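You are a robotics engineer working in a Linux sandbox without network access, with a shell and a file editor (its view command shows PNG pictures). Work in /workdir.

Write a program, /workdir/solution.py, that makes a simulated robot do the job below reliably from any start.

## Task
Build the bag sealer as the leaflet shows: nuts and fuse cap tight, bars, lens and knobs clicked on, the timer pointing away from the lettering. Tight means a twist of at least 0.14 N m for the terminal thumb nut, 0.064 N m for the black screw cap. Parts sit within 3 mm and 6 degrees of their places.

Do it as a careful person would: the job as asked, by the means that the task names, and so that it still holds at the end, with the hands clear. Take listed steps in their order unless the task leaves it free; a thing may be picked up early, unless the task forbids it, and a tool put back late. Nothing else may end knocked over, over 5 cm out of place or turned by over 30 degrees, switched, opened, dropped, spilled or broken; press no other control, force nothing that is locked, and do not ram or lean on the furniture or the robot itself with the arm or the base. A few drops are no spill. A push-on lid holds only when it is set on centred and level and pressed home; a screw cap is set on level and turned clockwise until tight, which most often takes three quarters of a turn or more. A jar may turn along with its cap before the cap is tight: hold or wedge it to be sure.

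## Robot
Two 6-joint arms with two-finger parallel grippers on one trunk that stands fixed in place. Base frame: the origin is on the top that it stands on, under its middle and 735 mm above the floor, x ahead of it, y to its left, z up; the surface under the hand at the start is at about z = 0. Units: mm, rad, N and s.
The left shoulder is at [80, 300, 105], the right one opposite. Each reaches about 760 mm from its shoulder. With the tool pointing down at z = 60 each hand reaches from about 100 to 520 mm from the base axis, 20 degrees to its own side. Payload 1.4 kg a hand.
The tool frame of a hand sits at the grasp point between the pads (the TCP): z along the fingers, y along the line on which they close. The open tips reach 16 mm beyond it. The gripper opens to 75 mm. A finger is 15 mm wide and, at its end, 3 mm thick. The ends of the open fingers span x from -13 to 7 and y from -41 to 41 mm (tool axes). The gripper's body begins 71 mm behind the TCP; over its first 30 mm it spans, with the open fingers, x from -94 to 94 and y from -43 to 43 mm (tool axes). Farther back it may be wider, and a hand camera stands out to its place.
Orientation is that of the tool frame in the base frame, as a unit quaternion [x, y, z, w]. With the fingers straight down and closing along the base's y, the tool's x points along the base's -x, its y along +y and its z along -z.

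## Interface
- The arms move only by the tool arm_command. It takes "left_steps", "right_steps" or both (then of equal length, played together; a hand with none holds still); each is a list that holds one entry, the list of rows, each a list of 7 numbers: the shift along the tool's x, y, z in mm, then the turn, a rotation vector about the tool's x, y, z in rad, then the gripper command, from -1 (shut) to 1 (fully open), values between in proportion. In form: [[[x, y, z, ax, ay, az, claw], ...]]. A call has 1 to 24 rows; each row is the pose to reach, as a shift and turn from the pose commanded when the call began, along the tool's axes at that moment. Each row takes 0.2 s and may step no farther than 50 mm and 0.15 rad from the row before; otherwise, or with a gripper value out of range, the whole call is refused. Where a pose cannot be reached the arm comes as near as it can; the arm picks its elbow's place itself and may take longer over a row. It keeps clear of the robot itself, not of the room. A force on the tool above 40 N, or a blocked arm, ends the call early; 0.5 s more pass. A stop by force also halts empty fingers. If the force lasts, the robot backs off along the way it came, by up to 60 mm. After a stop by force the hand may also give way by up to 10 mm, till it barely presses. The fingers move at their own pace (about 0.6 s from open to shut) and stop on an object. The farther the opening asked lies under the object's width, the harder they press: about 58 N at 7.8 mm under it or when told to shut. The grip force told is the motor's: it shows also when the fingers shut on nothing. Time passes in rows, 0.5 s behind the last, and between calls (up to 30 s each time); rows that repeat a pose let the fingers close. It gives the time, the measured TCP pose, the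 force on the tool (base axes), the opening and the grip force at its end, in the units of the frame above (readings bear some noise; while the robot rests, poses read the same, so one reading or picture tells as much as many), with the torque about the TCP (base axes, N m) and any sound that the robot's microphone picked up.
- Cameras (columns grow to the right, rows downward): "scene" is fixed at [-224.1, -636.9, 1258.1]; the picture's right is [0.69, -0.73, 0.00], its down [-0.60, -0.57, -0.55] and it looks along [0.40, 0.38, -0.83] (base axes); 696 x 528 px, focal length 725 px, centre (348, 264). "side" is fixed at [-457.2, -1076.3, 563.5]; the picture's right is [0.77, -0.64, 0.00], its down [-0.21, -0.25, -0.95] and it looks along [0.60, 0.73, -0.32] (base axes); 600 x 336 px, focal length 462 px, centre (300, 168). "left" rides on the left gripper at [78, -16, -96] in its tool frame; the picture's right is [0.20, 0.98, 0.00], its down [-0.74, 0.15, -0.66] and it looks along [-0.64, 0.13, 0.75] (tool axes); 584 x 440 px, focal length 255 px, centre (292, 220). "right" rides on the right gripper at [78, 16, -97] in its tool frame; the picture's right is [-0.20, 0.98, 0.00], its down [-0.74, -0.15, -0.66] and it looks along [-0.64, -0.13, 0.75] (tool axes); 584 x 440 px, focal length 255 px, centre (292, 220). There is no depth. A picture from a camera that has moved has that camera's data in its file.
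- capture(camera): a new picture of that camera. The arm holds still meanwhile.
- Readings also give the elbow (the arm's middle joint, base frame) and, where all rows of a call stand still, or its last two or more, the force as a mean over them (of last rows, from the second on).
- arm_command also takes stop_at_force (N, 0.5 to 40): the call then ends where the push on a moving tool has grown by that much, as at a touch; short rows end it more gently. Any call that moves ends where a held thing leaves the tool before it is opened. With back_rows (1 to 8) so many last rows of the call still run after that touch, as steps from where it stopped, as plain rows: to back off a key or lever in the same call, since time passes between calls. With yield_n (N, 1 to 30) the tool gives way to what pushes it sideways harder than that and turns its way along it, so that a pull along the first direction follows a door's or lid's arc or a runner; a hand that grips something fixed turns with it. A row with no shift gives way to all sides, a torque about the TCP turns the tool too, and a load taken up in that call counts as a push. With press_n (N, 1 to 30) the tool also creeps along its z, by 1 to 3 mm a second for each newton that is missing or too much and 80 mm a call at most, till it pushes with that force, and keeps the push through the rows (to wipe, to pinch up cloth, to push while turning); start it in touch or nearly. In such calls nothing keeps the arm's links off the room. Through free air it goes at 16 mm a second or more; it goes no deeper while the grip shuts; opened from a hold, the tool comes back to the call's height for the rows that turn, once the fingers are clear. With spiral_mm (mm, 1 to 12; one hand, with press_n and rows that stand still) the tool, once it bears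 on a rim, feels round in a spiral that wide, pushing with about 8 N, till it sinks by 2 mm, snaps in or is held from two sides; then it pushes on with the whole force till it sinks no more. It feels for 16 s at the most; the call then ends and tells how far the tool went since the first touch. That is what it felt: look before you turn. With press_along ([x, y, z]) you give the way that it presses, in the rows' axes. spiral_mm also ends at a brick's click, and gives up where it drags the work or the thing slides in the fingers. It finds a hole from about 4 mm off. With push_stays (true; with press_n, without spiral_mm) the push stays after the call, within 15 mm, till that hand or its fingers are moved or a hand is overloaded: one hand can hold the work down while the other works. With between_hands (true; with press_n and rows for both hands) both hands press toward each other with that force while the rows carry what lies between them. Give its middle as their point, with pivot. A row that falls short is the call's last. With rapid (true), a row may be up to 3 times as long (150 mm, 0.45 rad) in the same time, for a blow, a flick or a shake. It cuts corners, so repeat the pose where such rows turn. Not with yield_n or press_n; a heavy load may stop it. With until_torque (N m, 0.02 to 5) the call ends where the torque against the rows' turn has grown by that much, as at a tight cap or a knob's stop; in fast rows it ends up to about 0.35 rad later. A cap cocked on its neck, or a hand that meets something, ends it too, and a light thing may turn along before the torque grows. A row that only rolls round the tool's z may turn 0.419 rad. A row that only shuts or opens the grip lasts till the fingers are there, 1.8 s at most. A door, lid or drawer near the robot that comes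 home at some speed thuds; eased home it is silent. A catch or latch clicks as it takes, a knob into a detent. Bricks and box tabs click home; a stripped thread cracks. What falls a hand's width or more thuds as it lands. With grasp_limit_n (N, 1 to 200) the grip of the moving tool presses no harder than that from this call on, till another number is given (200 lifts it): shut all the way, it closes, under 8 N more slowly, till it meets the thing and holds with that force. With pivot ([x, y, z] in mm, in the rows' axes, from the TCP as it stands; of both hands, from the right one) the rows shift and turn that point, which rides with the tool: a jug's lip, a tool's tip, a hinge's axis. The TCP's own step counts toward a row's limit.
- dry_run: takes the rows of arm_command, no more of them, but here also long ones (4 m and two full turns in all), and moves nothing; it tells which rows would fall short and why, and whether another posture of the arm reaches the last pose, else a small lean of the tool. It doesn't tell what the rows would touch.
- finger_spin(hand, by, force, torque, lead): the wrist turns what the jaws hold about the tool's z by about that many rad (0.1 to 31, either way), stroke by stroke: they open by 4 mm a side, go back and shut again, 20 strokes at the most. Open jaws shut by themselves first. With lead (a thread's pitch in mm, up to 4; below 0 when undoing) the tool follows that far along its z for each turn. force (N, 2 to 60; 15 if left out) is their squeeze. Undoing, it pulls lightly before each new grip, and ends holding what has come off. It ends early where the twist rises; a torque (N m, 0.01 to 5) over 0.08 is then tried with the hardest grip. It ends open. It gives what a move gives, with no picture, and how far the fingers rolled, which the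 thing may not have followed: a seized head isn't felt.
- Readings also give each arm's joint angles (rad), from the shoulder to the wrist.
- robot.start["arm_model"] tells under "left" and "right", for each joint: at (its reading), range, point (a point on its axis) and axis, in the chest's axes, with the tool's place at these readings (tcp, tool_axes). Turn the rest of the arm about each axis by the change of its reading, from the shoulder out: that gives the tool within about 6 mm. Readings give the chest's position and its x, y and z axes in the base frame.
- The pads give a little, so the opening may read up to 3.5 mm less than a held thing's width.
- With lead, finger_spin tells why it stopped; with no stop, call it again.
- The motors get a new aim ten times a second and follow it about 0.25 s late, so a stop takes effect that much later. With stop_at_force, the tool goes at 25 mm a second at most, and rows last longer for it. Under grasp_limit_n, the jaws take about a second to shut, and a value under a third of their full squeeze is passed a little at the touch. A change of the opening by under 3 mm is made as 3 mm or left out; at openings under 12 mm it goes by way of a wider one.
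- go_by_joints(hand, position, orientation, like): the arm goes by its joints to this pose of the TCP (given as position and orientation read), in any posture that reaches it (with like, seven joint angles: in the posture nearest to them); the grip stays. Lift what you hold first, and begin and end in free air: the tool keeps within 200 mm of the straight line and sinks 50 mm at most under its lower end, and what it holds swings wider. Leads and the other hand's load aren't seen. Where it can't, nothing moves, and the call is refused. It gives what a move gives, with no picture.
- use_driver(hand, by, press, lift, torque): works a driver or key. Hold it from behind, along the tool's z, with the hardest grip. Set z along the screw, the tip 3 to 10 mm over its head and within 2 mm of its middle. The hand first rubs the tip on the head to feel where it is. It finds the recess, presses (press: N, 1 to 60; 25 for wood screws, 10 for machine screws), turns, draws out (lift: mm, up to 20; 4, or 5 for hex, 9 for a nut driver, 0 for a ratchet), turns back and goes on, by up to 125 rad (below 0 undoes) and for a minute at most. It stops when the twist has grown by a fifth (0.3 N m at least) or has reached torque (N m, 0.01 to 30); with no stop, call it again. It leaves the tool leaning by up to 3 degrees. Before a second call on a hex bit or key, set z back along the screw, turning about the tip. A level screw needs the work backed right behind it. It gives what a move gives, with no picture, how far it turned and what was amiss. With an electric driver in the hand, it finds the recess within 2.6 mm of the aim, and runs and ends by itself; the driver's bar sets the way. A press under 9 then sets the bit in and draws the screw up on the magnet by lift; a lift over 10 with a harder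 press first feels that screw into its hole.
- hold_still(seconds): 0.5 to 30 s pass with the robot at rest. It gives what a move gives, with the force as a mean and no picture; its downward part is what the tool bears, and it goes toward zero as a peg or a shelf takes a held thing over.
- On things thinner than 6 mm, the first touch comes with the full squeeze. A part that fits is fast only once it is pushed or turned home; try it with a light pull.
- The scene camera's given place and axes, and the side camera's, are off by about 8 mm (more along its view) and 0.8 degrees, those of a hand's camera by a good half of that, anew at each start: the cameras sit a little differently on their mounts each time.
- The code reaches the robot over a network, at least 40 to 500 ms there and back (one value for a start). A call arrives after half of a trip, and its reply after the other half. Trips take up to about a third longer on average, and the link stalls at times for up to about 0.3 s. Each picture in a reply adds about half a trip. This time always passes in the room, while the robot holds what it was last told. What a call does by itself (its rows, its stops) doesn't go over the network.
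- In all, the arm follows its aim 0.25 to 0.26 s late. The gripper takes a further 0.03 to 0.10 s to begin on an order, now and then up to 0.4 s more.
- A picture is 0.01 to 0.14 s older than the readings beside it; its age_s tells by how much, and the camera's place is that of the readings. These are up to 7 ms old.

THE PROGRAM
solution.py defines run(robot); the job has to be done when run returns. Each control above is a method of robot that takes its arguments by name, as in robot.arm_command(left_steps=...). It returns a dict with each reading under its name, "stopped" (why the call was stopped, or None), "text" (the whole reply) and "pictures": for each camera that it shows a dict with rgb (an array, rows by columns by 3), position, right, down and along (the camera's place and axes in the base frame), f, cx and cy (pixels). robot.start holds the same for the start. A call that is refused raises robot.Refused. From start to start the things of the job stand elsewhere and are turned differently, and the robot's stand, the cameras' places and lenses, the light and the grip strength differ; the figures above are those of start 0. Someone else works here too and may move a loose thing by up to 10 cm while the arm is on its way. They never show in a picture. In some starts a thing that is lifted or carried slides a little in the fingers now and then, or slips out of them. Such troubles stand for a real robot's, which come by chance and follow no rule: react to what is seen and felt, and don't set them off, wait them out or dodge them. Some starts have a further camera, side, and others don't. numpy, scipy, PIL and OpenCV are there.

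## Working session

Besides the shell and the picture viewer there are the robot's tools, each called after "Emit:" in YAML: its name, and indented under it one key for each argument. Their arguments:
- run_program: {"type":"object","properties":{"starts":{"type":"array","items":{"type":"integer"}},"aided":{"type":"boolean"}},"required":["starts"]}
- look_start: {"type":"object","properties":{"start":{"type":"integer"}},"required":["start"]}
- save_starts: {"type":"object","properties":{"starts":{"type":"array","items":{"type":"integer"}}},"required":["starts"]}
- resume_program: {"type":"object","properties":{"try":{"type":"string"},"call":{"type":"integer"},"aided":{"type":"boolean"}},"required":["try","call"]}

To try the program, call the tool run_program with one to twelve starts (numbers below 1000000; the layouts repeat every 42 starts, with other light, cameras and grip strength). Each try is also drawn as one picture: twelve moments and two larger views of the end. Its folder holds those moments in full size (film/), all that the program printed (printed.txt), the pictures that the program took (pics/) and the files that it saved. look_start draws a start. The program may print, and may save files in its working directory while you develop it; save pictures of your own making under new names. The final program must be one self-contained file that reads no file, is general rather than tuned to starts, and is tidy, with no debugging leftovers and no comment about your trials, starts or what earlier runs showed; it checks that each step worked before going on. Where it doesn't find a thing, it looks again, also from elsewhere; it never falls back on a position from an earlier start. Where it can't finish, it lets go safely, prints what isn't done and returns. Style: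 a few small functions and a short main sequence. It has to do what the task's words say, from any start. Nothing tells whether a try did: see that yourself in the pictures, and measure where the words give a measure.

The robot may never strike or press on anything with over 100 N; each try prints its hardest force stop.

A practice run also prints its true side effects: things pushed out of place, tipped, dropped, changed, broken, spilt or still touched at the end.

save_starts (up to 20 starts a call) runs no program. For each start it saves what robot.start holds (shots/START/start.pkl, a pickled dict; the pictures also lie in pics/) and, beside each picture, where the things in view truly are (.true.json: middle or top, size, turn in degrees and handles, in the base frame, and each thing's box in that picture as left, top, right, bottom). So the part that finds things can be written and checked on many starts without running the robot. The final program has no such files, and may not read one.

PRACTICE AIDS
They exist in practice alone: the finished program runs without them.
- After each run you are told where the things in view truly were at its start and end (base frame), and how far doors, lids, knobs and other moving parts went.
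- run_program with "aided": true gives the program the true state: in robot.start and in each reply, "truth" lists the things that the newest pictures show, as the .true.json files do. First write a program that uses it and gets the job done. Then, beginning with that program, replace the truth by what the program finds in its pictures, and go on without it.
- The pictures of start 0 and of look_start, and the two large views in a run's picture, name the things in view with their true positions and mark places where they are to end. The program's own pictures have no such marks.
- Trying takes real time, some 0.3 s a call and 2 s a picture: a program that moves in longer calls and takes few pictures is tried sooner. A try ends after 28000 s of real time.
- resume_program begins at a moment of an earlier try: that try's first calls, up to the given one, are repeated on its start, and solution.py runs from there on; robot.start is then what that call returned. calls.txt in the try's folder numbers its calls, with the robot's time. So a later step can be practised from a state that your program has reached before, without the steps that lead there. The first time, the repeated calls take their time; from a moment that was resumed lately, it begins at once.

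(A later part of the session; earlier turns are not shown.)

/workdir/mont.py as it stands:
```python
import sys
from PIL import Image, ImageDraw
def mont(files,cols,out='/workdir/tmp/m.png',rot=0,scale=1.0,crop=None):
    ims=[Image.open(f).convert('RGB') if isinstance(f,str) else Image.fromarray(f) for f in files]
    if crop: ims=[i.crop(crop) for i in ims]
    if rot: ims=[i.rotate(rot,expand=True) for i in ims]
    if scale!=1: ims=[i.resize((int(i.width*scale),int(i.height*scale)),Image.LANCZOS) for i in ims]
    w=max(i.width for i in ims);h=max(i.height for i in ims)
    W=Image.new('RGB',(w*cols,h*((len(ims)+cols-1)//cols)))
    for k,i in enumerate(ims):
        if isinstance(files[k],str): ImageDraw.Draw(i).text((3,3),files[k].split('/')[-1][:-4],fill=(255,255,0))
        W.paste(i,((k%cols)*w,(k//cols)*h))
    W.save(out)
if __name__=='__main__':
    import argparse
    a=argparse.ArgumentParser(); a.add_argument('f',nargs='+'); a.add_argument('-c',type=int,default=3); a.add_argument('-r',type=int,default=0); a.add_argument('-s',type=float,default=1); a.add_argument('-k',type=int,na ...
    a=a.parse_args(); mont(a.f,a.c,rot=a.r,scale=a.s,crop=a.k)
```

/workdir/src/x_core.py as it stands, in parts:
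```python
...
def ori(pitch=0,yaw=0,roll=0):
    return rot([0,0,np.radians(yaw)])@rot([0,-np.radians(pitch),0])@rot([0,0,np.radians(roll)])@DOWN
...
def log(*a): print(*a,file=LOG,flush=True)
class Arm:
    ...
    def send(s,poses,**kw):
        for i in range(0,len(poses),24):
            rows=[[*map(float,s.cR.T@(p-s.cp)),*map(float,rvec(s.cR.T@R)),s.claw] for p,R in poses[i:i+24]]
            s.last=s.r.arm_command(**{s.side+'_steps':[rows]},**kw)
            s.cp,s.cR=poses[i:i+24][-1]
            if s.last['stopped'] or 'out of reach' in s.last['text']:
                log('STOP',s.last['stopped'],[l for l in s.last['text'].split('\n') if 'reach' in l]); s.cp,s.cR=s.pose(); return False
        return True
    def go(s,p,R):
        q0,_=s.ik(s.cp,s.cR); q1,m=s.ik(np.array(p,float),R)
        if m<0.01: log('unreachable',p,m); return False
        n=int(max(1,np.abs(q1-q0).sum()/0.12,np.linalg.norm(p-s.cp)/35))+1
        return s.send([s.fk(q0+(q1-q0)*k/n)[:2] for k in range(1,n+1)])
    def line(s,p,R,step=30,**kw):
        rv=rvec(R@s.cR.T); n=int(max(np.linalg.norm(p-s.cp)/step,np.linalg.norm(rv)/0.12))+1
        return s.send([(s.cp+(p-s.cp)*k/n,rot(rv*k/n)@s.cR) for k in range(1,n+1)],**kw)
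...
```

View /workdir/tmp/m.png

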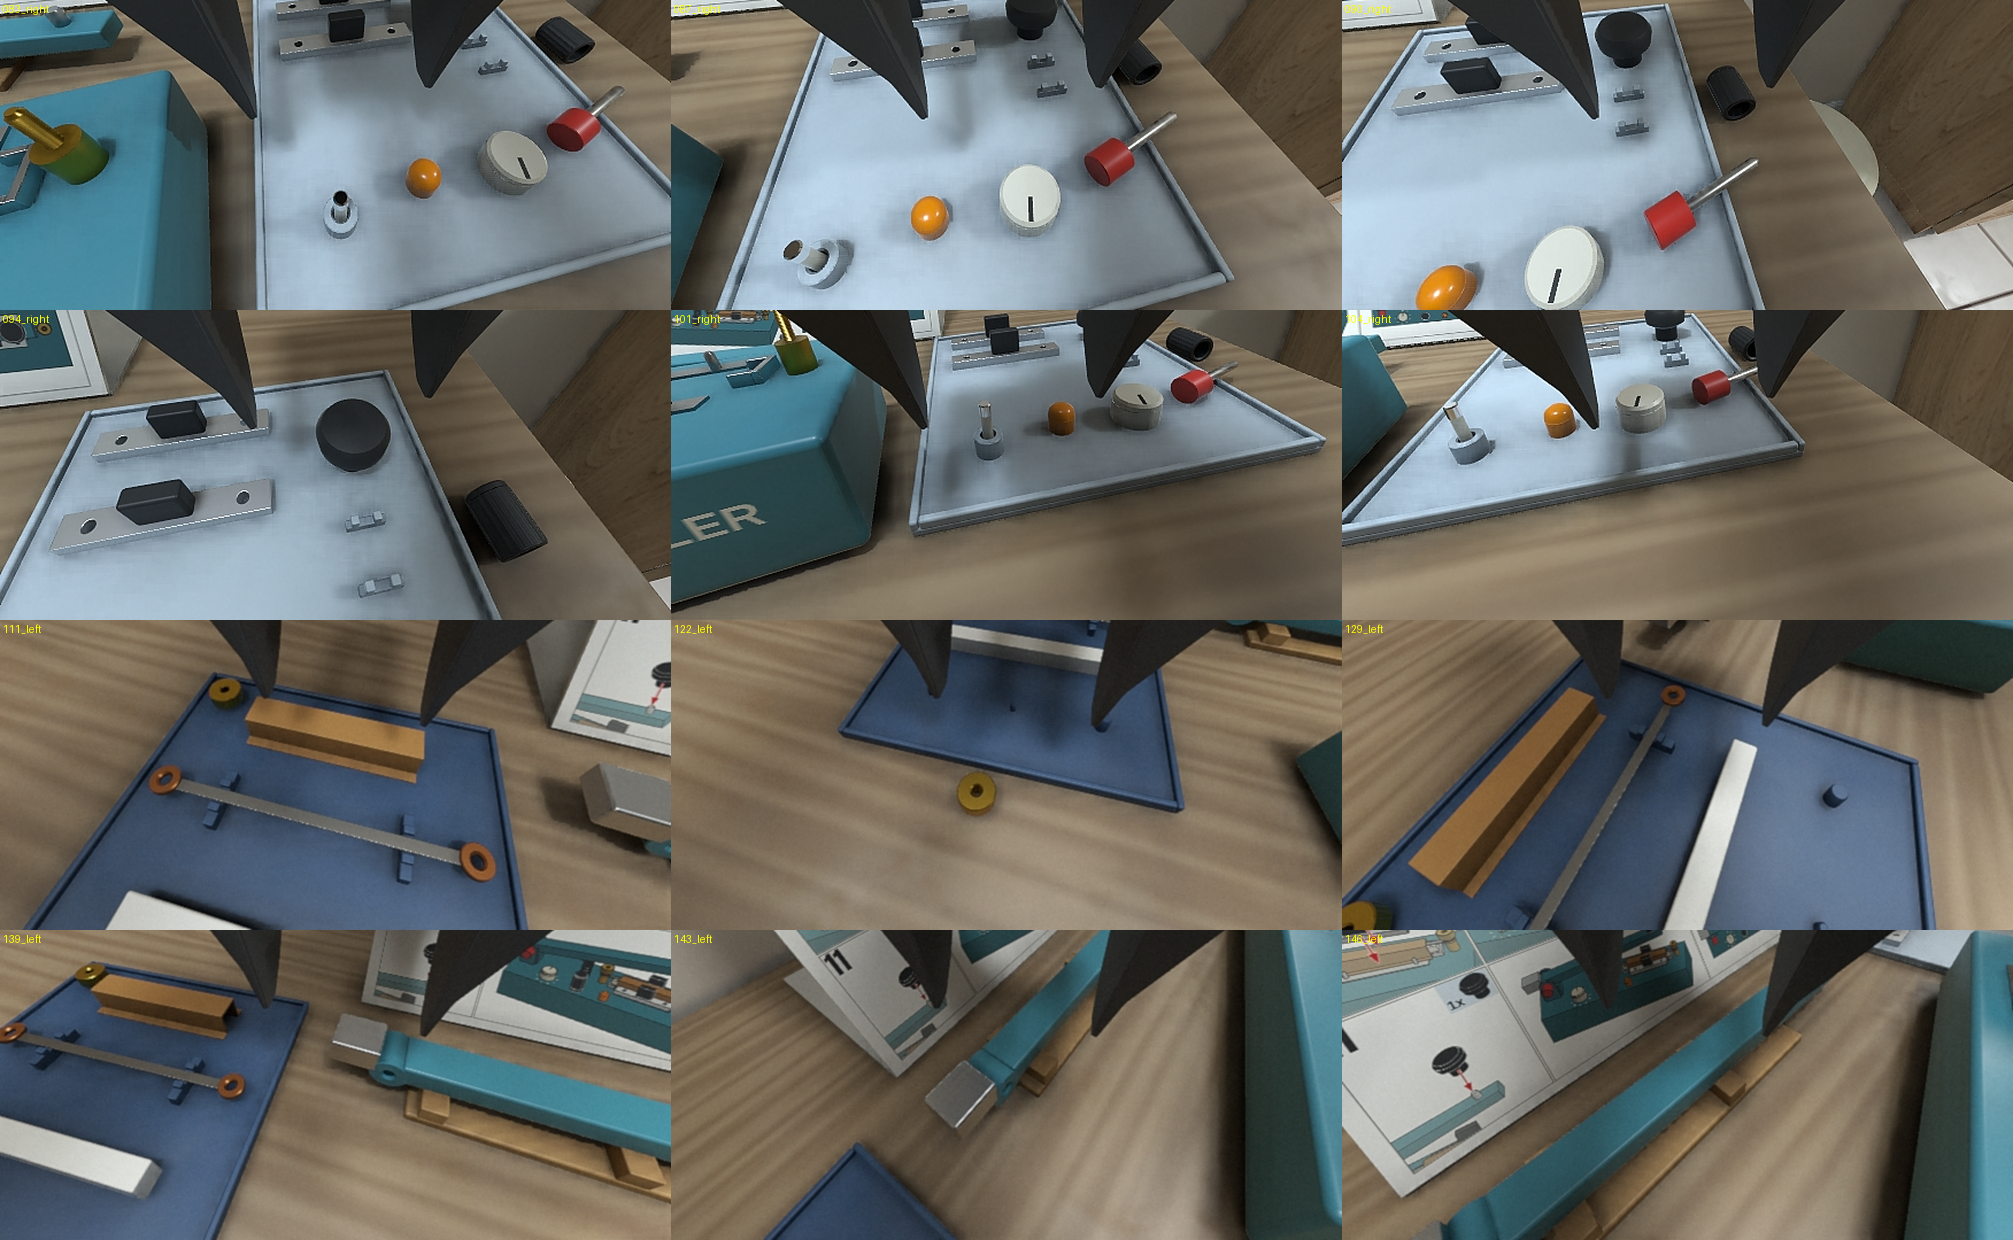

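```bash
cd /workdir
cat > tmp/tri.py <<'E'
import numpy as np, json, cv2, pickle
from scipy.optimize import least_squares
D='/workdir/runs/010_start0/pics/'
cells=[7,10,14,17,21,24,28,31,35,38,42,46]
obs={ # montage px
'lamp':[(1927,247),(450,419),(841,433),(1138,510),(1640,391),(194,655),(707,755),(1677,739)],
'post1top':[(22,265),(607,226),(1236,188),(1836,149),(378,351),(779,356),(1073,417),(1665,319),(244,597),(779,671),(1346,806),(1773,694)],
'post2top':[(314,162),(894,128),(1482,103),(957,313),(1857,432),(385,823)],
'spring':[(551,252),(1176,218),(1776,178),(730,384),(1027,446),(232,596),(757,651),(1299,741),(1774,665)],
'pegA1':[(716,242),(1320,208),(1926,166),(433,373),(836,382),(1168,438),(240,656),(774,768),(1722,786)],
'pegA2':[(256,230),(834,195),(1434,173),(1274,408),(1762,427),(279,746)],
'pegB1':[(139,207),(702,177),(1293,150),(1861,116),(287,649),(833,740),(1794,803)],
'pegB2':[(240,173),(806,143),(1384,121),(335,724)],
'fuse':[(1838,275),(391,429),(767,444),(696,671),(1219,789),(1705,661),(183,606)],
'timer':[(297,459),(669,476),(1204,697),(1730,622)],
'c++':[(309,129),(1425,86),(1319,345),(1893,436)],
'c+-':[(1398,441)],
'c--':[(181,553),(1175,641),(1727,590),(1543,318)],
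'holeA':[(198,434),(565,441)],'holeB':[(567,397),(1580,204),(1259,611)],
}
cams={}
for n in cells:
    j=json.load(open(D+'%03d_right.json'%n)); cams[n]=(np.array(j['position']),np.array([j['right'],j['down'],j['along']]).T)
f=254.9
names=list(obs); O=[]
for k,n in enumerate(names):
    for X,Y in obs[n]:
        c=(X//496)+4*(Y//280); O.append((c,k,584-(X%496)/.85,330-(Y%280)/.85))
a=np.radians(-83); Rb=cv2.Rodrigues(np.array([0,0,a]))[0]; pb=np.array([277,-54,0.])
def res(x):
    P=x[:3*len(names)].reshape(-1,3); C=x[3*len(names):].reshape(-1,6); r=[]
    for c,k,u,v in O:
        p,R=cams[cells[c]]; R=cv2.Rodrigues(C[c,3:])[0]@R
        q=R.T@(Rb@P[k]+pb-p-C[c,:3]); r+=[f*q[0]/q[2]+292-u,f*q[1]/q[2]+220-v]
    for n,t in (('c++',(173,53)),('c+-',(173,-53)),('c--',(-173,-53))): r+=list(P[names.index(n)][:2]-t)
    z=[P[names.index(n)][2] for n in ('c++','c+-','c--')]; r+=[z[0]-z[1],z[1]-z[2]]
    r+=[P[names.index('pegA1')][2]-P[names.index('pegB1')][2],P[names.index('pegA2')][2]-P[names.index('pegB2')][2]]
    return np.r_[r,(C/[10,10,10,.06,.06,.06]).ravel()]
x0=np.r_[np.tile([0,0,60.],len(names)),np.zeros(72)]
s=least_squares(res,x0,loss='soft_l1')
for n,p in zip(names,s.x[:3*len(names)].reshape(-1,3)): print(n,np.round(p,1))
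C=s.x[3*len(names):].reshape(-1,6); print(np.round(C*[1,1,1,57.3,57.3,57.3],1)); print(np.abs(s.fun[:2*len(O)]).mean())
out={}
for c,n in enumerate(cells):
    p,R=cams[n]; T=np.eye(4); T[:3,:3]=Rb.T@cv2.Rodrigues(C[c,3:])[0]@R; T[:3,3]=Rb.T@(p+C[c,:3]-pb); out[n]=T
pickle.dump(out,open('/workdir/tmp/cams0.pkl','wb'))
E
python3 tmp/tri.py
```

```text
lamp [ 12.3 -43.5  75.4]
post1top [-13.7   7.9 102.3]
post2top [147.8  10.3 100. ]
spring [-46.8   7.6  87.5]
pegA1 [ 31.2 -10.3  79.8]
pegA2 [101.9 -10.1  79. ]
pegB1 [30.1 27.9 76.2]
pegB2 [101.8  27.1  78.8]
fuse [-38.6 -39.7  89.1]
timer [-96.5 -35.7  78.4]
c++ [173.9  52.3  63.5]
c+- [172.9 -51.6  63.7]
c-- [-172.9  -53.    63.8]
holeA [-148.6   -2.6   89.9]
holeB [-148.4   24.6   96.1]
[[ -1.5   6.8   1.    1.3  -2.3   0.5]
 [  1.4   4.5   1.    2.   -0.5   1.2]
 [  0.    7.7  -0.7   1.4  -0.3   1.2]
 [  6.   -2.1  -0.7   4.2   3.3   1.2]
 [ -3.7   5.4   0.6   2.4  -1.5  -0.3]
 [  0.9   7.    3.2   1.6   1.7   1.1]
 [ -2.5   2.8  -0.9   3.   -2.6   1.8]
 [ -6.3  15.2   2.8   0.6  -1.4   0.1]
 [ -7.7  12.   -1.2   2.7  -0.7   0.9]
 [-11.9  15.1  -1.    1.5  -1.4   0.7]
 [ -5.1  19.5  -2.8  -0.8   2.4  -0. ]
 [-19.9  14.1  -1.2   2.3  -2.    0.5]]
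0.9355250967852478
```

```bash
cd /workdir; cat > src/a_geom.py <<'E'
"""Builds the bag sealer with two soft arms, guided by the hand cameras."""
import itertools
from dataclasses import dataclass, field

import cv2
import numpy as np
from scipy.spatial import ConvexHull
from scipy.spatial.transform import Rotation

# ---------------------------------------------------------------- poses (4 x 4, mm)

X, Y, Z = np.eye(3)
rad = np.radians
norm = np.linalg.norm


def unit(v):
    return v / np.maximum(norm(v, axis=-1, keepdims=True), 1e-9)


def pose(shift=(0, 0, 0), turn=(0, 0, 0)):
    T = np.eye(4)
    T[:3, :3] = cv2.Rodrigues(np.asarray(turn, float))[0]
    T[:3, 3] = shift
    return T


def at(x=0.0, y=0.0, z=0.0):
    return pose((x, y, z))


def turn(axis, degrees):
    return pose(turn=np.asarray(axis) * rad(degrees))


def inv(T):
    U = np.eye(4)
    U[:3, :3] = T[:3, :3].T
    U[:3, 3] = -T[:3, :3].T @ T[:3, 3]
    return U


def place(T, points):
    return np.asarray(points, float) @ T[:3, :3].T + T[:3, 3]


def twist(T):
    """Shift and rotation vector of a pose: the reverse of pose()."""
    return np.r_[T[:3, 3], Rotation.from_matrix(T[:3, :3]).as_rotvec()]


def moved(T, step):
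    return T @ pose(step[:3], step[3:])


def angle(u, v):
    return np.degrees(np.arccos(np.clip(unit(u) @ unit(v), -1, 1)))


# ---------------------------------------------------------------- shapes made of convex solids

class Solid:
    """The convex hull of some points, with a colour name."""

    def __init__(self, points, colour):
        self.points, self.colour = np.asarray(points, float), colour
        hull = ConvexHull(self.points)
        face, corner = np.nonzero(hull.neighbors > np.arange(len(hull.neighbors))[:, None])
        normals = np.stack([hull.equations[face, :3], hull.equations[hull.neighbors[face, corner], :3]], 1)
        ends = np.stack([hull.simplices[face, (corner + k) % 3] for k in (1, 2)], 1)
        bent = (normals[:, 0] * normals[:, 1]).sum(1) < 0.99999
        self.ends, self.normals = ends[bent], normals[bent]
        self.planes = np.unique(hull.equations.round(5), axis=0)


def box(xs, ys, zs, colour, fillet=0.0, frame=np.eye(4)):
    corners = np.array(list(itertools.product(xs, ys, zs)), float)
    if fillet:
        out = np.sign(corners - corners.mean(0))
        ball = unit(np.array([d for d in itertools.product((0, 1), repeat=3) if any(d)], float))
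        corners = (corners[:, None] + fillet * out[:, None] * (ball - 1)).reshape(-1, 3)
    return Solid(place(frame, corners), colour)


def lathe(profile, colour, frame=np.eye(4), sides=20):
    """A solid of revolution about the frame's z, from (radius, z) pairs."""
    a = np.arange(sides) * 2 * np.pi / sides
    grow = 1 + (np.pi / sides) ** 2 / 3
    rings = [np.c_[grow * r * np.cos(a), grow * r * np.sin(a), np.full(sides, z)] for r, z in profile]
    return Solid(place(frame, np.vstack(rings)), colour)


def rod(radius, z0, z1, colour, frame=np.eye(4)):
    return lathe([(radius, z0), (radius, z1)], colour, frame, 12 if radius < 4 else 20)


class Shape:
    """A rigid thing made of solids, in its own frame."""

    def __init__(self, solids):
        self.solids = solids
        self.points = np.vstack([s.points for s in solids])
        first = np.cumsum([0] + [len(s.points) for s in solids])
        self.ends = np.vstack([s.ends + k for s, k in zip(solids, first)])
        self.normals = np.vstack([s.normals for s in solids])
        self.owner = np.concatenate([np.full(len(s.ends), k) for k, s in enumerate(solids)])
        self.crease = (self.normals[:, 0] * self.normals[:, 1]).sum(1) < 0.6
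        self.lo = np.array([s.points.min(0) for s in solids])
        self.hi = np.array([s.points.max(0) for s in solids])

    def cast(self, eye, targets):
        """Where the rays from eye first hit (1 is at the target), and which solid."""
        rays = targets - eye
        first, hit = np.full(len(rays), np.inf), np.full(len(rays), -1)
        slope = 1 / np.where(np.abs(rays) < 1e-9, 1e-9, rays)
        a, b = (self.lo - eye)[:, None] * slope, (self.hi - eye)[:, None] * slope
        near = np.minimum(a, b).max(2) <= np.maximum(a, b).min(2)
        for k in np.flatnonzero(near.any(1)):
            planes, i = self.solids[k].planes, np.flatnonzero(near[k])
            rate = rays[i] @ planes[:, :3].T
            t = -(planes[:, :3] @ eye + planes[:, 3]) / np.where(np.abs(rate) < 1e-9, 1e-9, rate)
            enter = np.where(rate < -1e-9, t, -np.inf).max(1)
            good = (enter <= np.where(rate >= -1e-9, t, np.inf).min(1)) & (enter > 0) & (enter < first[i])
            first[i[good]], hit[i[good]] = enter[good], k
        return first, hit

    def distance(self, points, within=15.0):
        """How far the nearest of the points is from the shape (below 0: inside)."""
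        close = ((points >= self.lo[:, None] - within) & (points <= self.hi[:, None] + within)).all(2)
        least = within
        for k in np.flatnonzero(close.any(1)):
            planes = self.solids[k].planes
            least = min(least, (points[close[k]] @ planes[:, :3].T + planes[:, 3]).max(1).min())
        return least
E
cat > dev.py <<'E'
import sys, json, pickle, glob, os
import numpy as np, cv2
from PIL import Image
from mont import mont
def load(*names):
    g={'__name__':'dev_'+names[0]}
    import types
    m=types.ModuleType(g['__name__']); sys.modules[g['__name__']]=m
    for n in names: exec(compile(open(f'/workdir/src/{n}.py').read(),f'/workdir/src/{n}.py','exec'),m.__dict__)
    return {k:v for k,v in m.__dict__.items() if not k.startswith('__')}
def pic(path):
    j=json.load(open(path[:-4]+'.json')); j['rgb']=np.array(Image.open(path).convert('RGB')); return j
E
cat > tmp/rect.py <<'E'
import sys; sys.path.insert(0,'/workdir')
from dev import *
globals().update(load('a_geom'))
C=pickle.load(open('/workdir/tmp/cams0.pkl','rb'))
def rect(n,z,x0,x1,s=5):
    p=pic('/workdir/runs/010_start0/pics/%03d_right.png'%n)
    xs,ys=np.meshgrid(np.arange(x0,x1,1/s),np.arange(60,-60,-1/s))
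    q=place(inv(C[n]),np.stack([xs,ys,xs*0+z],-1))
    im=cv2.remap(p['rgb'],(q[...,0]/q[...,2]*p['f']+291.5).astype('f'),(q[...,1]/q[...,2]*p['f']+219.5).astype('f'),cv2.INTER_CUBIC)
    for x in range(x0,x1,10): cv2.line(im,((x-x0)*s,0),((x-x0)*s,8),(255,255,0)); cv2.putText(im,str(x),((x-x0)*s-10,20),0,.35,(255,255,0))
    for y in range(-50,60,10): cv2.line(im,(0,(60-y)*s),(8,(60-y)*s),(255,255,0)); cv2.putText(im,str(y),(10,(60-y)*s+4),0,.35,(255,255,0))
    return im
mont([rect(24,66,-180,0),rect(10,66,-20,160),rect(42,66,-180,0),rect(35,66,0,180)],2)
E
python3 tmp/rect.py
```

```text
(no output)
```

View /workdir/tmp/m.png

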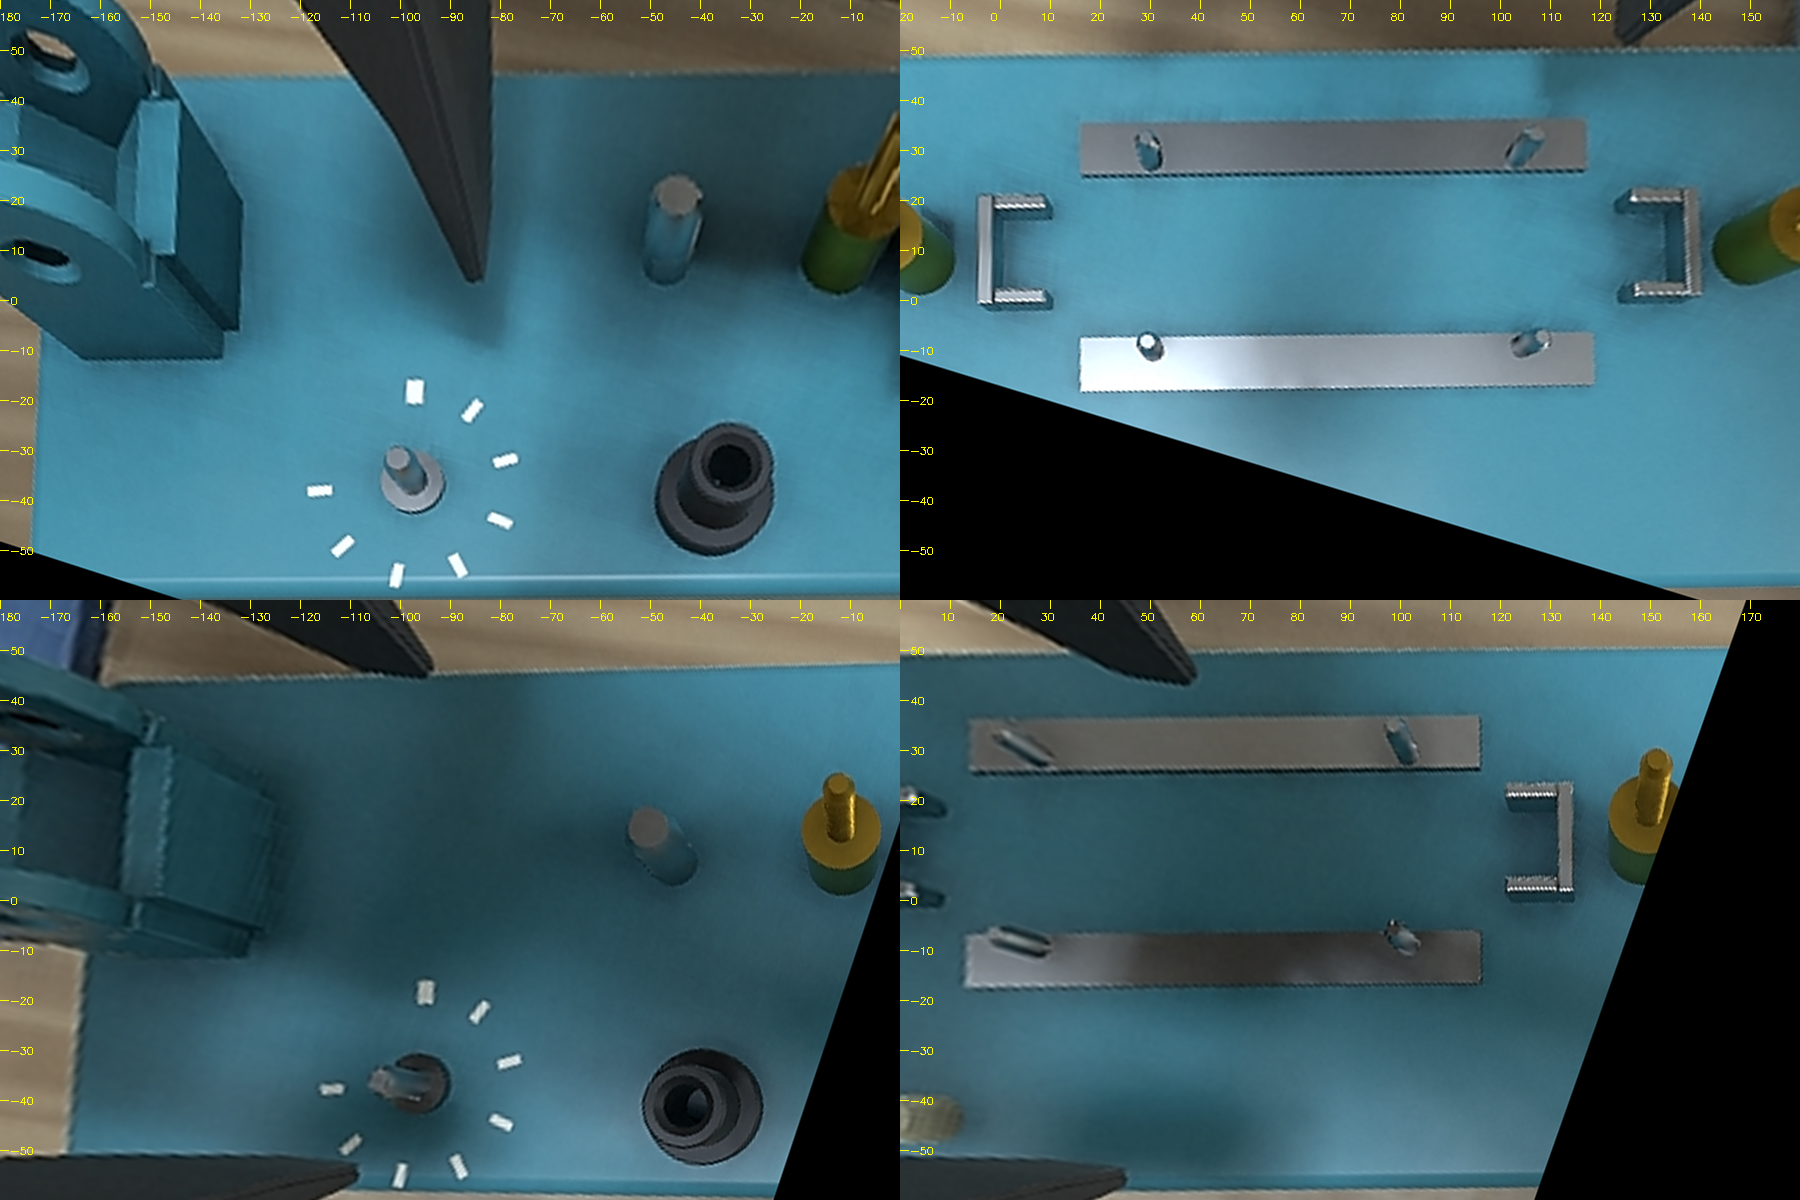

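```bash
cd /workdir; cat > src/x_vis0.py <<'E'
class View:
    def __init__(self, picture):
        self.rgb = picture["rgb"].astype(np.float32)
        self.f, self.centre = picture["f"], np.array([picture["cx"], picture["cy"]]) - 0.5
        self.T = np.eye(4)
        self.T[:3, :3] = Rotation.from_matrix(np.array([picture[k] for k in ("right", "down", "along")]).T).as_matrix()
        self.T[:3, 3] = picture["position"]
        self.size = np.array(self.rgb.shape[1::-1])
        self.smooth = cv2.GaussianBlur(self.rgb, (0, 0), 0.7)
        self.mask=None
    def pixels(self, points):
        return self.f * points[..., :2] / np.maximum(points[..., 2:], 5.0) + self.centre
def look_up(image, uv):
    uv = uv.astype(np.float32)
    return cv2.remap(image, uv[..., 0], uv[..., 1], cv2.INTER_LINEAR, borderMode=cv2.BORDER_REPLICATE)
def outline(view, shape, T, blockers=(), spacing=3.0):
    """T: shape in camera frame"""
    eye = inv(T)[:3, 3]
    a, b = shape.points[shape.ends[:, 0]], shape.points[shape.ends[:, 1]]
    facing = ((eye - a)[:, None] * shape.normals).sum(2) > 0
    rim = facing[:, 0] != facing[:, 1]
    e = np.flatnonzero(rim | (facing.all(1) & shape.crease))
    length = view.f * norm(np.cross(b[e] - a[e], unit(a[e] + b[e] - 2 * eye)), axis=1) / norm((a[e] + b[e]) / 2 - eye, axis=1)
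    total = np.cumsum(length)
    marks = np.arange(spacing / 2, total[-1], spacing)
    k = np.searchsorted(total, marks)
    share, e = (total[k] - marks) / length[k], e[k]
    P = a[e] + (b[e] - a[e]) * share[:, None]
    C = place(T, P)
    uv = view.pixels(C)
    keep = (C[:, 2] > 20) & (uv > 3).all(1) & (uv < view.size - 4).all(1)
    if view.mask is not None: keep &= look_up(view.mask, uv[None])[0] == 0
    e, share, P, C, uv = e[keep], share[keep], P[keep], C[keep], uv[keep]
    keep = shape.cast(eye, P)[0] > 1 - 0.7 / norm(C, axis=1)
    for other, U in blockers:
        V = inv(U)
        keep &= other.cast(V[:3, 3], place(V, C))[0] > 1 - 0.7 / norm(C, axis=1)
    e, share, P, C, uv = e[keep], share[keep], P[keep], C[keep], uv[keep]
    tangent = view.pixels(place(T, P + 0.01 * unit(b[e] - a[e]))) - uv
    normal = unit(tangent[:, ::-1] * [1, -1])
    out = view.pixels(place(T, P + 0.01 * shape.normals[e].sum(1))) - uv
    normal *= np.where((normal * out).sum(1) < 0, -1, 1)[:, None]
    return dict(e=e, share=share, P=P, uv=uv, normal=normal, rim=rim[e])
def peaks(view, o, reach):
    s = np.arange(-reach - 1, reach + 1.01, 0.5)
    line = o['uv'][:, None] + s[:, None] * o['normal'][:, None]
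    side = (o['normal'][:, ::-1] * [1, -1])[:, None]
    prof = sum(look_up(view.smooth, line + k * side) for k in (-1, 0, 1)) / 3
    g = norm(prof[:, 2:] - prof[:, :-2], axis=2)
    l, m, r = g[:, :-2], g[:, 1:-1], g[:, 2:]
    top = (m >= l) & (m > r)
    off = s[2:-2] + 0.25 * (l - r) / np.minimum(l - 2 * m + r, -1e-6)
    strength = m / (prof[:, 2:-2].mean(2) + 25)
    return np.where(top,off,0), np.where(top, np.clip(strength / 0.15, 0, 1)**1.5, 0)
def finger_mask(rgb,side):
    m=np.zeros((440,584),np.uint8)
    poly=np.array([[212,186],[232,300],[236,340],[395,330],[362,215],[356,160],[372,158],[535,305],[500,440],[60,440],[60,365],[120,290]])
    if side=='left': poly=np.array([[222,170],[205,250],[185,335],[332,335],[340,190],[356,195],[430,290],[462,360],[420,440],[100,440],[72,300],[205,175]])
    cv2.fillPoly(m,[poly],1); m[330:]=1
    return cv2.dilate(m,np.ones((7,7)))
def draw(view,outs,scale=2,crop=None,colour=(255,0,0)):
    im=cv2.resize(view.rgb.astype(np.uint8),None,fx=scale,fy=scale,interpolation=cv2.INTER_CUBIC)
    for o in outs:
        for u,v in o['uv']:
            x,y=int(round((u+.5)*scale-.5)),int(round((v+.5)*scale-.5)); im[y:y+1+(scale>3),x:x+1+(scale>3)]=colour
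    if crop is not None:
        x0,y0,x1,y1=[int(c*scale) for c in crop]
        im=np.pad(im,((400,400),(400,400),(0,0)))[y0+400:y1+400,x0+400:x1+400]
    return np.ascontiguousarray(im[::-1,::-1])
def bundle(views,cams,build,par,free,sigmas,prior=3.0,cam_prior=None,verbose=True,blockers=None,fix_cam=False):
    """cams: camera poses in the model frame. Fits par[free] and the cameras."""
    n=len(free); p0=dict(par)
    for sig in sigmas:
        shape=build(par)
        dP=[(build({**par,k:par[k]+1e-3}).points-shape.points)/1e-3 for k in free]
        N=n+6*len(views); H=np.zeros((N,N)); g=np.zeros(N); stat=[]
        for i,(v,Tc) in enumerate(zip(views,cams)):
            T=inv(Tc); o=outline(v,shape,T,blockers[i] if blockers else (),spacing=2.0)
            if len(o['e'])<5: stat.append((0,0)); continue
            off,st=peaks(v,o,int(2.5*sig+1)); w=st*np.exp(-off**2/2/sig**2); W=w.sum(1); r=(w*off).sum(1)/(W+1e-9); w=W/(W+0.15)*np.where(o['rim'],1,.5)
            C=place(T,o['P']); nn=o['normal']; G=v.f/C[:,2:]*np.c_[nn,-(nn*C[:,:2]).sum(1)/C[:,2]]
            Go=G@T[:3,:3]; ia,ib=shape.ends[o['e']].T; s=o['share'][:,None]
            J=np.c_[np.array([(Go*(d[ia]*(1-s)+d[ib]*s)).sum(1) for d in dP]).reshape(n,len(r)).T,-G,-np.cross(C,G)]
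            idx=np.r_[np.arange(n),n+6*i+np.arange(6)]
            H[np.ix_(idx,idx)]+=J.T@(J*w[:,None]); g[idx]+=J.T@(w*r); stat.append((w.mean(),np.sqrt((w*r*r).sum()/w.sum())))
        d=np.r_[np.full(n,1/prior**2),np.tile([1e-2]*3+[1e3]*3,len(views))*(1e9 if fix_cam else 1)]
        g[:n]+=np.array([p0[k]-par[k] for k in free])/prior**2
        x=np.linalg.solve(H+np.diag(d),g)
        for k,dx in zip(free,x): par[k]+=dx
        for i in range(len(views)): cams[i]=moved(cams[i],x[n+6*i:n+6*i+6])
    if verbose: print('support/rms',' '.join('%.2f/%.2f'%s for s in stat))
    sd=np.sqrt(np.diag(np.linalg.inv(H+np.diag(d))))
    if verbose: print(' '.join('%s=%.2f%s'%(k,par[k],'?' if s>.5 else '') for k,s in zip(free,sd)))
    return par,cams
E
cat > tmp/bodyfit.py <<'E'
import sys; sys.path.insert(0,'/workdir')
from dev import *
globals().update(load('a_geom','x_vis0'))
par=dict(fil=4,top=60,cy=10.5,cx=67,px=51,py0=16.5,py1=27.5,pz=1,gx=38,gy=20,gr=2.6,gr2=1.6,gz1=9,gz=12,sx0=58,sx1=66.5,sx2=69,sy0=8.5,sy1=11,sz=6,
 tx=82,tr=7,tz=18,ur=3,ur2=2.2,uz1=36,uz=38,spx=-46,spr=5.2,spr2=4,spz1=15,spz=20,fx=-39,fy=-39,fr=11.5,fz=4,nr=7,nz=22,br=4.2,
 lx=13,ly=-41,lr=4.6,lz=6,lz2=11,lr2=2.5,mx=-97,my=-36,mr=6,mz=2,mr2=3,mr3=2.2,mz1=11,mz2=14,k0=16,k1=21,kw=1,kw0=1.5,
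 hx=-150,hz=92,hw=14,hy0=12,hy1=18,hr=4,wx0=-135,wx1=-132,wz=92,L=175,W=55)
def build(p):
    globals().update({k+'_':v for k,v in p.items()})
    S=[box((-L_,L_),(-W_,W_),(0,top_),'teal',fil_)]
    F=at(cx_,cy_,top_)
    for s in (-1,1):
        S.append(box((-px_,px_),(s*py0_,s*py1_),(0,pz_),'steel',frame=F))
        S.append(box((s*sx1_,s*sx2_),(-sy1_,sy1_),(0,sz_),'steel',frame=F))
        S.append(rod(tr_,0,tz_,'brass',F@at(s*tx_)))
        S.append(lathe([(ur_,tz_),(ur_,uz1_),(ur2_,uz_)],'brass',F@at(s*tx_),12))
        for t in (-1,1):
            S.append(lathe([(gr_,pz_),(gr_,gz1_),(gr2_,gz_)],'steel',F@at(s*gx_,t*gy_),12))
            S.append(box((s*sx0_,s*sx1_),(t*sy0_,t*sy1_),(0,sz_),'steel',frame=F))
        a=np.linspace(0,np.pi,11); prof=np.r_[np.c_[hx_+hw_*np.cos(a),hz_+hw_*np.sin(a)],[[hx_-hw_,top_],[hx_+hw_,top_]]]
        S.append(Solid([(x,cy_+s*y,z) for x,z in prof for y in (hy0_,hy1_)],'teal'))
        S.append(rod(hr_,hy0_-.05,hy1_+.05,'hole',at(hx_,cy_,hz_)@turn(X,-90*s)))
    S.append(box((wx0_,wx1_),(cy_-hy0_,cy_+hy0_),(top_,wz_),'teal'))
    S.append(lathe([(spr_,0),(spr_,spz1_),(spr2_,spz_)],'steel',at(spx_,cy_,top_)))
    G=at(fx_,fy_,top_); S+=[rod(fr_,0,fz_,'black',G),rod(nr_,fz_,nz_,'black',G),rod(br_,nz_,nz_+.05,'black',G)]
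    S.append(lathe([(lr_,0),(lr_,lz_),((lr_+lr2_)*.57,(lz_+lz2_)/2+.5),(lr2_,lz2_)],'white',at(lx_,ly_,top_)))
    G=at(mx_,my_,top_); S+=[rod(mr_,0,mz_,'steel',G),lathe([(mr2_,mz_),(mr2_,mz1_),(mr3_,mz2_)],'steel',G,12)]
    for k in range(8):
        w=kw0_ if k==0 else kw_
        S.append(box((k0_,k1_),(-w,w),(0,.3),'white',frame=G@turn(Z,90-k*270/7)))
    return Shape(S)
if __name__=='__main__':
    C=pickle.load(open('/workdir/tmp/cams0.pkl','rb'))
    views=[];cams=[]
    for n,T in C.items():
        v=View(pic('/workdir/runs/010_start0/pics/%03d_right.png'%n)); v.mask=finger_mask(v.rgb,'right'); views.append(v); cams.append(at(0,0,-6)@T)
    par,cams=bundle(views,cams,build,par,[],[6,6,5,4,4,3,3])
    free='cy cx px py0 py1 gx gy sx1 sx2 tx spx fx fy lx ly mx my hx'.split()
    par,cams=bundle(views,cams,build,par,free,[4,4,3,3,3,2,2,2,2,2])
    free=[k for k in par if k not in('top','L')]
    par,cams=bundle(views,cams,build,par,free,[2,2,2,1.5,1.5,1.2,1.2,1,1,1,.8,.8,.8])
    pickle.dump((par,dict(zip(C,cams))),open('/workdir/tmp/body1.pkl','wb'))
    sh=build(par)
    mont([draw(views[i],[outline(views[i],sh,inv(cams[i]),spacing=1.5)],2,(0,0,500,230)) for i in (1,3,5,10)],2)
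E
time python3 tmp/bodyfit.py
```

```text
support/rms 0.78/1.10 0.76/1.10 0.76/1.30 0.74/1.87 0.77/1.47 0.75/1.63 0.76/1.34 0.79/1.23 0.77/1.19 0.77/1.37 0.74/1.39 0.78/1.25

support/rms 0.77/0.69 0.76/0.68 0.77/0.71 0.73/0.91 0.72/1.21 0.70/1.13 0.75/1.02 0.76/0.94 0.76/0.82 0.75/0.86 0.74/0.94 0.78/0.78
cy=12.29 cx=67.82 px=50.24 py0=16.15 py1=26.55 gx=36.25 gy=18.62 sx1=66.35 sx2=67.76 tx=82.04 spx=-48.26 fx=-40.43 fy=-36.52 lx=11.39 ly=-39.83 mx=-98.46 my=-32.52 hx=-149.93
support/rms 0.75/0.26 0.74/0.35 0.74/0.32 0.68/0.48 0.66/0.51 0.58/0.66 0.67/0.42 0.68/0.51 0.73/0.33 0.71/0.37 0.68/0.46 0.73/0.41
fil=3.34 cy=11.94 cx=68.55 px=49.80 py0=16.09 py1=26.34 pz=1.59 gx=35.85 gy=18.70 gr=2.04 gr2=1.19 gz1=9.42 gz=11.59 sx0=55.53 sx1=65.42 sx2=68.04 sy0=9.59 sy1=10.24 sz=6.74 tx=81.73 tr=6.87 tz=16.00 ur=2.31 ur2=1.51 uz1=32.40 uz=33.83 spx=-47.13 spr=4.75 spr2=3.60 spz1=14.86 spz=17.78 fx=-38.91 fy=-36.69 fr=10.90 fz=1.09 nr=6.84 nz=19.47 br=4.06 lx=13.06 ly=-39.96 lr=4.21 lz=3.48? lz2=9.52 lr2=2.94 mx=-97.37 my=-33.33 mr=5.99 mz=1.92 mr2=2.83 mr3=1.83 mz1=11.38 mz2=12.98 k0=16.44 k1=21.09 kw=0.00 kw0=1.60 hx=-149.59 hz=90.29 hw=14.13 hy0=13.60 hy1=19.45 hr=4.71 wx0=-132.77 wx1=-132.37 wz=93.97 W=54.30
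real	0m29.674s
user	0m33.817s
sys	0m0.721s
```

View /workdir/tmp/m.png

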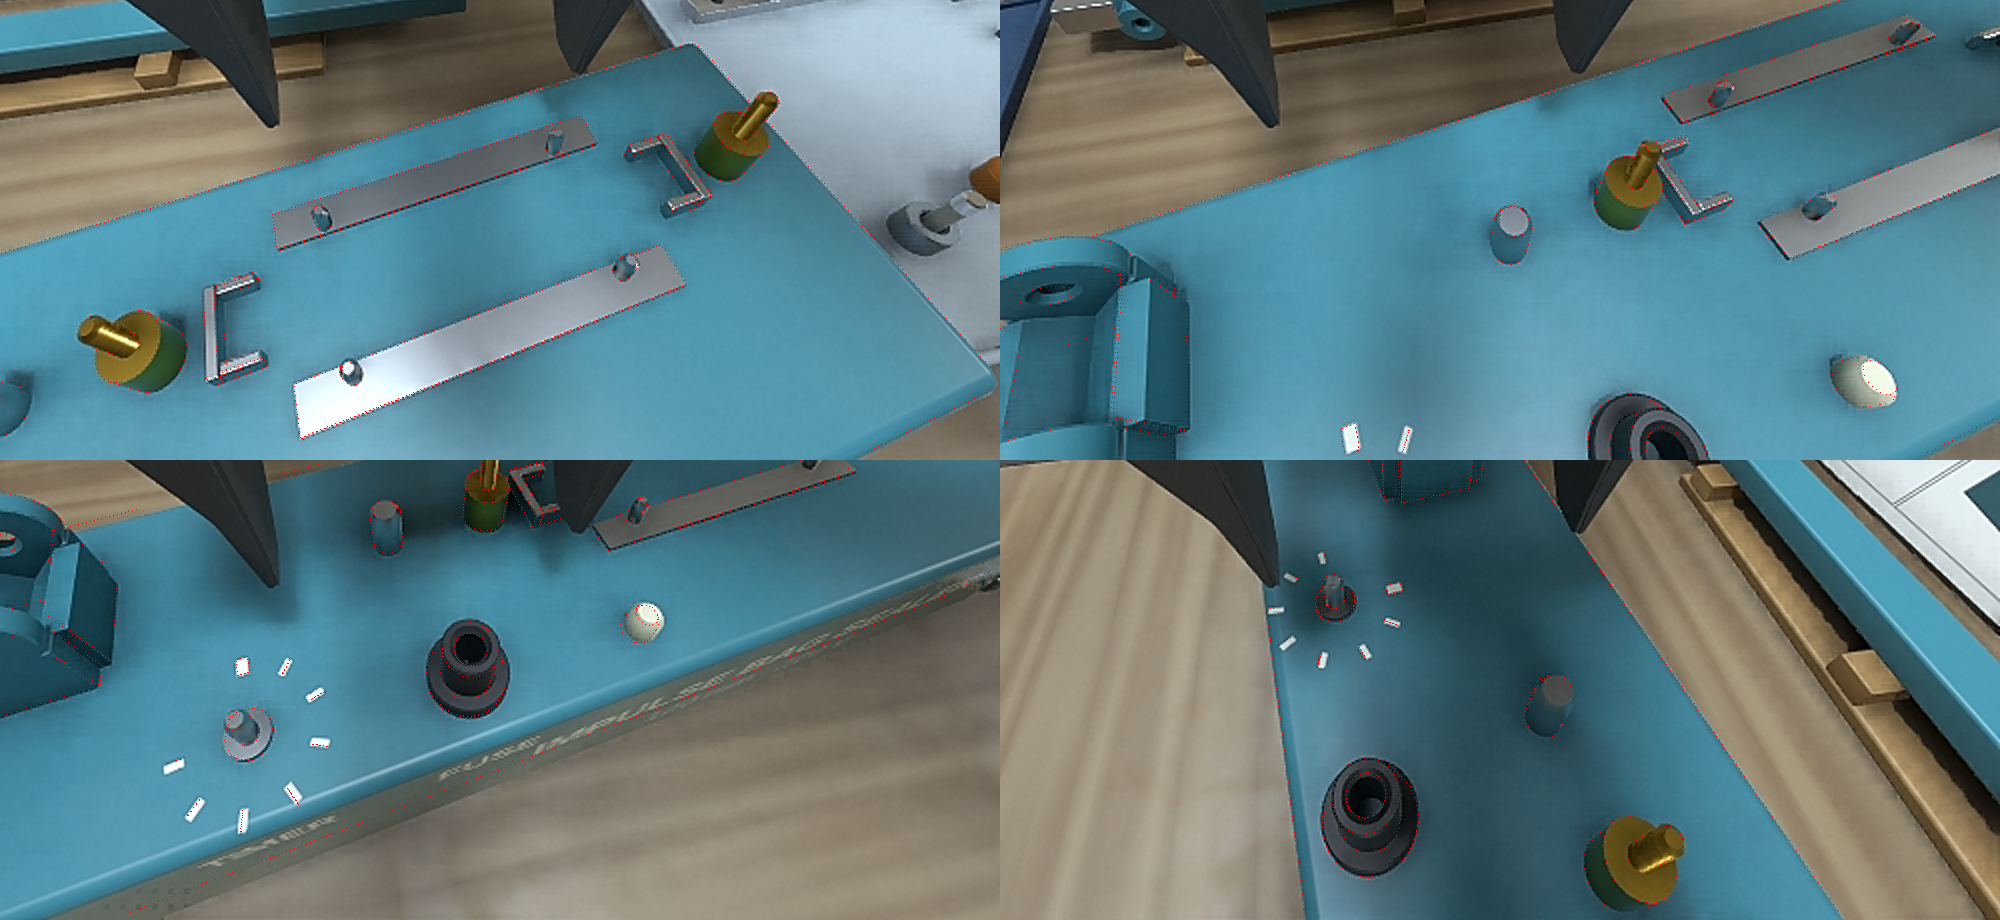

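```bash
cd /workdir; cat > src/e1.py <<'E'
def run(robot):
    A=Arm(robot,'right'); B=Arm(robot,'left')
    def shot(tag,cams):
        A.send([(A.cp,A.cR)]*2)
        for c in cams:
            r=robot.capture(camera=c)
            pickle.dump((r['pictures'][c],{k:v for k,v in A.last.items() if k not in('pictures','text')}),open(f'{tag}_{c}.pkl','wb'))
    A.go(np.array([300.,-250,220]),ori(30,20)); B.go(np.array([300.,200,160]),ori())
    B.go(np.array([230.,110,150]),ori(0,0,0))
    A.go(np.array([205.,-50,215]),ori(40,75))
    for k,(roll,claw) in enumerate([(0,1),(0,-1),(-45,1),(-90,1),(-90,-1),(-150,1),(45,1)]):
        B.claw=claw; B.go(np.array([230.,110,150]),ori(0,0,roll)); B.send([(B.cp,B.cR)]*4); shot(f'g{k}',['right'])
    B.go(np.array([300.,250,150]),ori(0,0,0)); A.go(np.array([300.,-200,220]),ori(30,0)); A.go(np.array([330.,-300,140]),ori(0,0))
    for k,claw in enumerate([1,0.3,-0.3,-.7,-1]):
        A.claw=B.claw=claw; B.send([(B.cp,B.cR)]*4); A.send([(A.cp,A.cR)]*4); shot(f'f{k}',['right','left'])
        log(claw,A.last['right_finger_gap'],A.last['left_finger_gap'])
E
cat src/x_core.py src/e1.py > solution.py
```

```text
(no output)
```

Emit:
run_program:
  starts: [0]

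```text
start 0: the program ran to its end; ended at 76 s after 60 calls; force stops 0; side effects: none; picture: runs/011_start0/film.png
truly, at the start (base frame, mm): sealer body middle [277.0, -54.0, 53.0], turned -83.0 degrees; white insulator bar middle [352.0, 306.0, 14.0], turned -88.0 degrees; heating strip middle [406.0, 308.0, 17.0], turned -88.0 degrees; brown non-stick cover middle [458.0, 309.0, 16.0], turned -88.0 degrees; return spring middle [175.0, 240.0, 21.0], turned 144.0 degrees; sealer arm middle [443.0, 8.0, 31.0], turned -93.0 degrees; red hinge pin middle [310.0, -449.0, 15.0], turned -159.0 degrees; terminal thumb nut middle [236.0, 310.0, 7.0], turned -8.0 degrees; terminal thumb nut middle [470.0, 391.0, 13.0], turned -90.0 degrees; clamp bar middle [405.0, -320.0, 21.0], turned -90.0 degrees; clamp bar middle [453.0, -320.0, 21.0], turned -90.0 degrees; black push knob middle [422.0, -417.0, 23.0], turned -30.0 degrees; black screw cap middle [371.0, -481.0, 11.0], turned -85.0 degrees; orange lamp lens middle [294.0, -335.0, 14.0], turned -166.0 degrees; white timer knob middle [292.0, -382.0, 15.0], turned 78.0 degrees; sealer parts tray middle [374.0, 307.0, 9.0], turned -88.0 degrees
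truly, at the end (base frame, mm): sealer body middle [277.0, -54.0, 53.0], turned -83.0 degrees; white insulator bar middle [352.0, 306.0, 14.0], turned -88.0 degrees; heating strip middle [406.0, 308.0, 17.0], turned -88.0 degrees; brown non-stick cover middle [458.0, 309.0, 16.0], turned -88.0 degrees; return spring middle [175.0, 240.0, 21.0], turned 144.0 degrees; sealer arm middle [443.0, 8.0, 31.0], turned -93.0 degrees; red hinge pin middle [310.0, -449.0, 15.0], turned -159.0 degrees; fuse middle [285.0, -290.0, 22.0], turned -90.0 degrees; terminal thumb nut middle [236.0, 310.0, 7.0], turned -8.0 degrees; terminal thumb nut middle [470.0, 391.0, 13.0], turned -90.0 degrees; clamp bar middle [405.0, -320.0, 21.0], turned -90.0 degrees; clamp bar middle [453.0, -320.0, 21.0], turned -90.0 degrees; black push knob middle [422.0, -417.0, 23.0], turned -30.0 degrees; black screw cap middle [371.0, -481.0, 11.0], turned -85.0 degrees; orange lamp lens middle [294.0, -335.0, 14.0], turned -166.0 degrees; white timer knob middle [292.0, -382.0, 15.0], turned 78.0 degrees
```

```bash
cd /workdir; d=$(ls -d runs/* | tail -1); echo $d; cat $d/log.txt; python3 - <<E
from dev import *
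ims=[pickle.load(open('$d/%s.pkl'%n,'rb'))[0]['rgb'][::-1,::-1].copy() for n in ['g0_right','g1_right','g2_right','g3_right','g5_right','g6_right','f4_right','f2_right','f4_left']]
ims=[(255*(i/255.)**.65).astype(np.uint8) for i in ims]
mont(ims,3)
E
```

```text
runs/011_start0
STOP None ['left hand out of reach, approached as far as the arm can: row 8 (row 8: the arm would meet the other arm; short by 2.0 mm and 0.105 rad)']
STOP None ['left hand out of reach, approached as far as the arm can: row 1 (row 1: the arm would meet the other arm; short by 1.0 mm and 0.07 rad)']
STOP None ['left hand out of reach, approached as far as the arm can: row 1 (row 1: the arm would meet the other arm; short by 2.0 mm and 0.087 rad)']
1 75.0 75.0
0.3 49.1 49.1
-0.3 26.0 26.0
-0.7 11.0 11.0
-1 0.0 0.0
```

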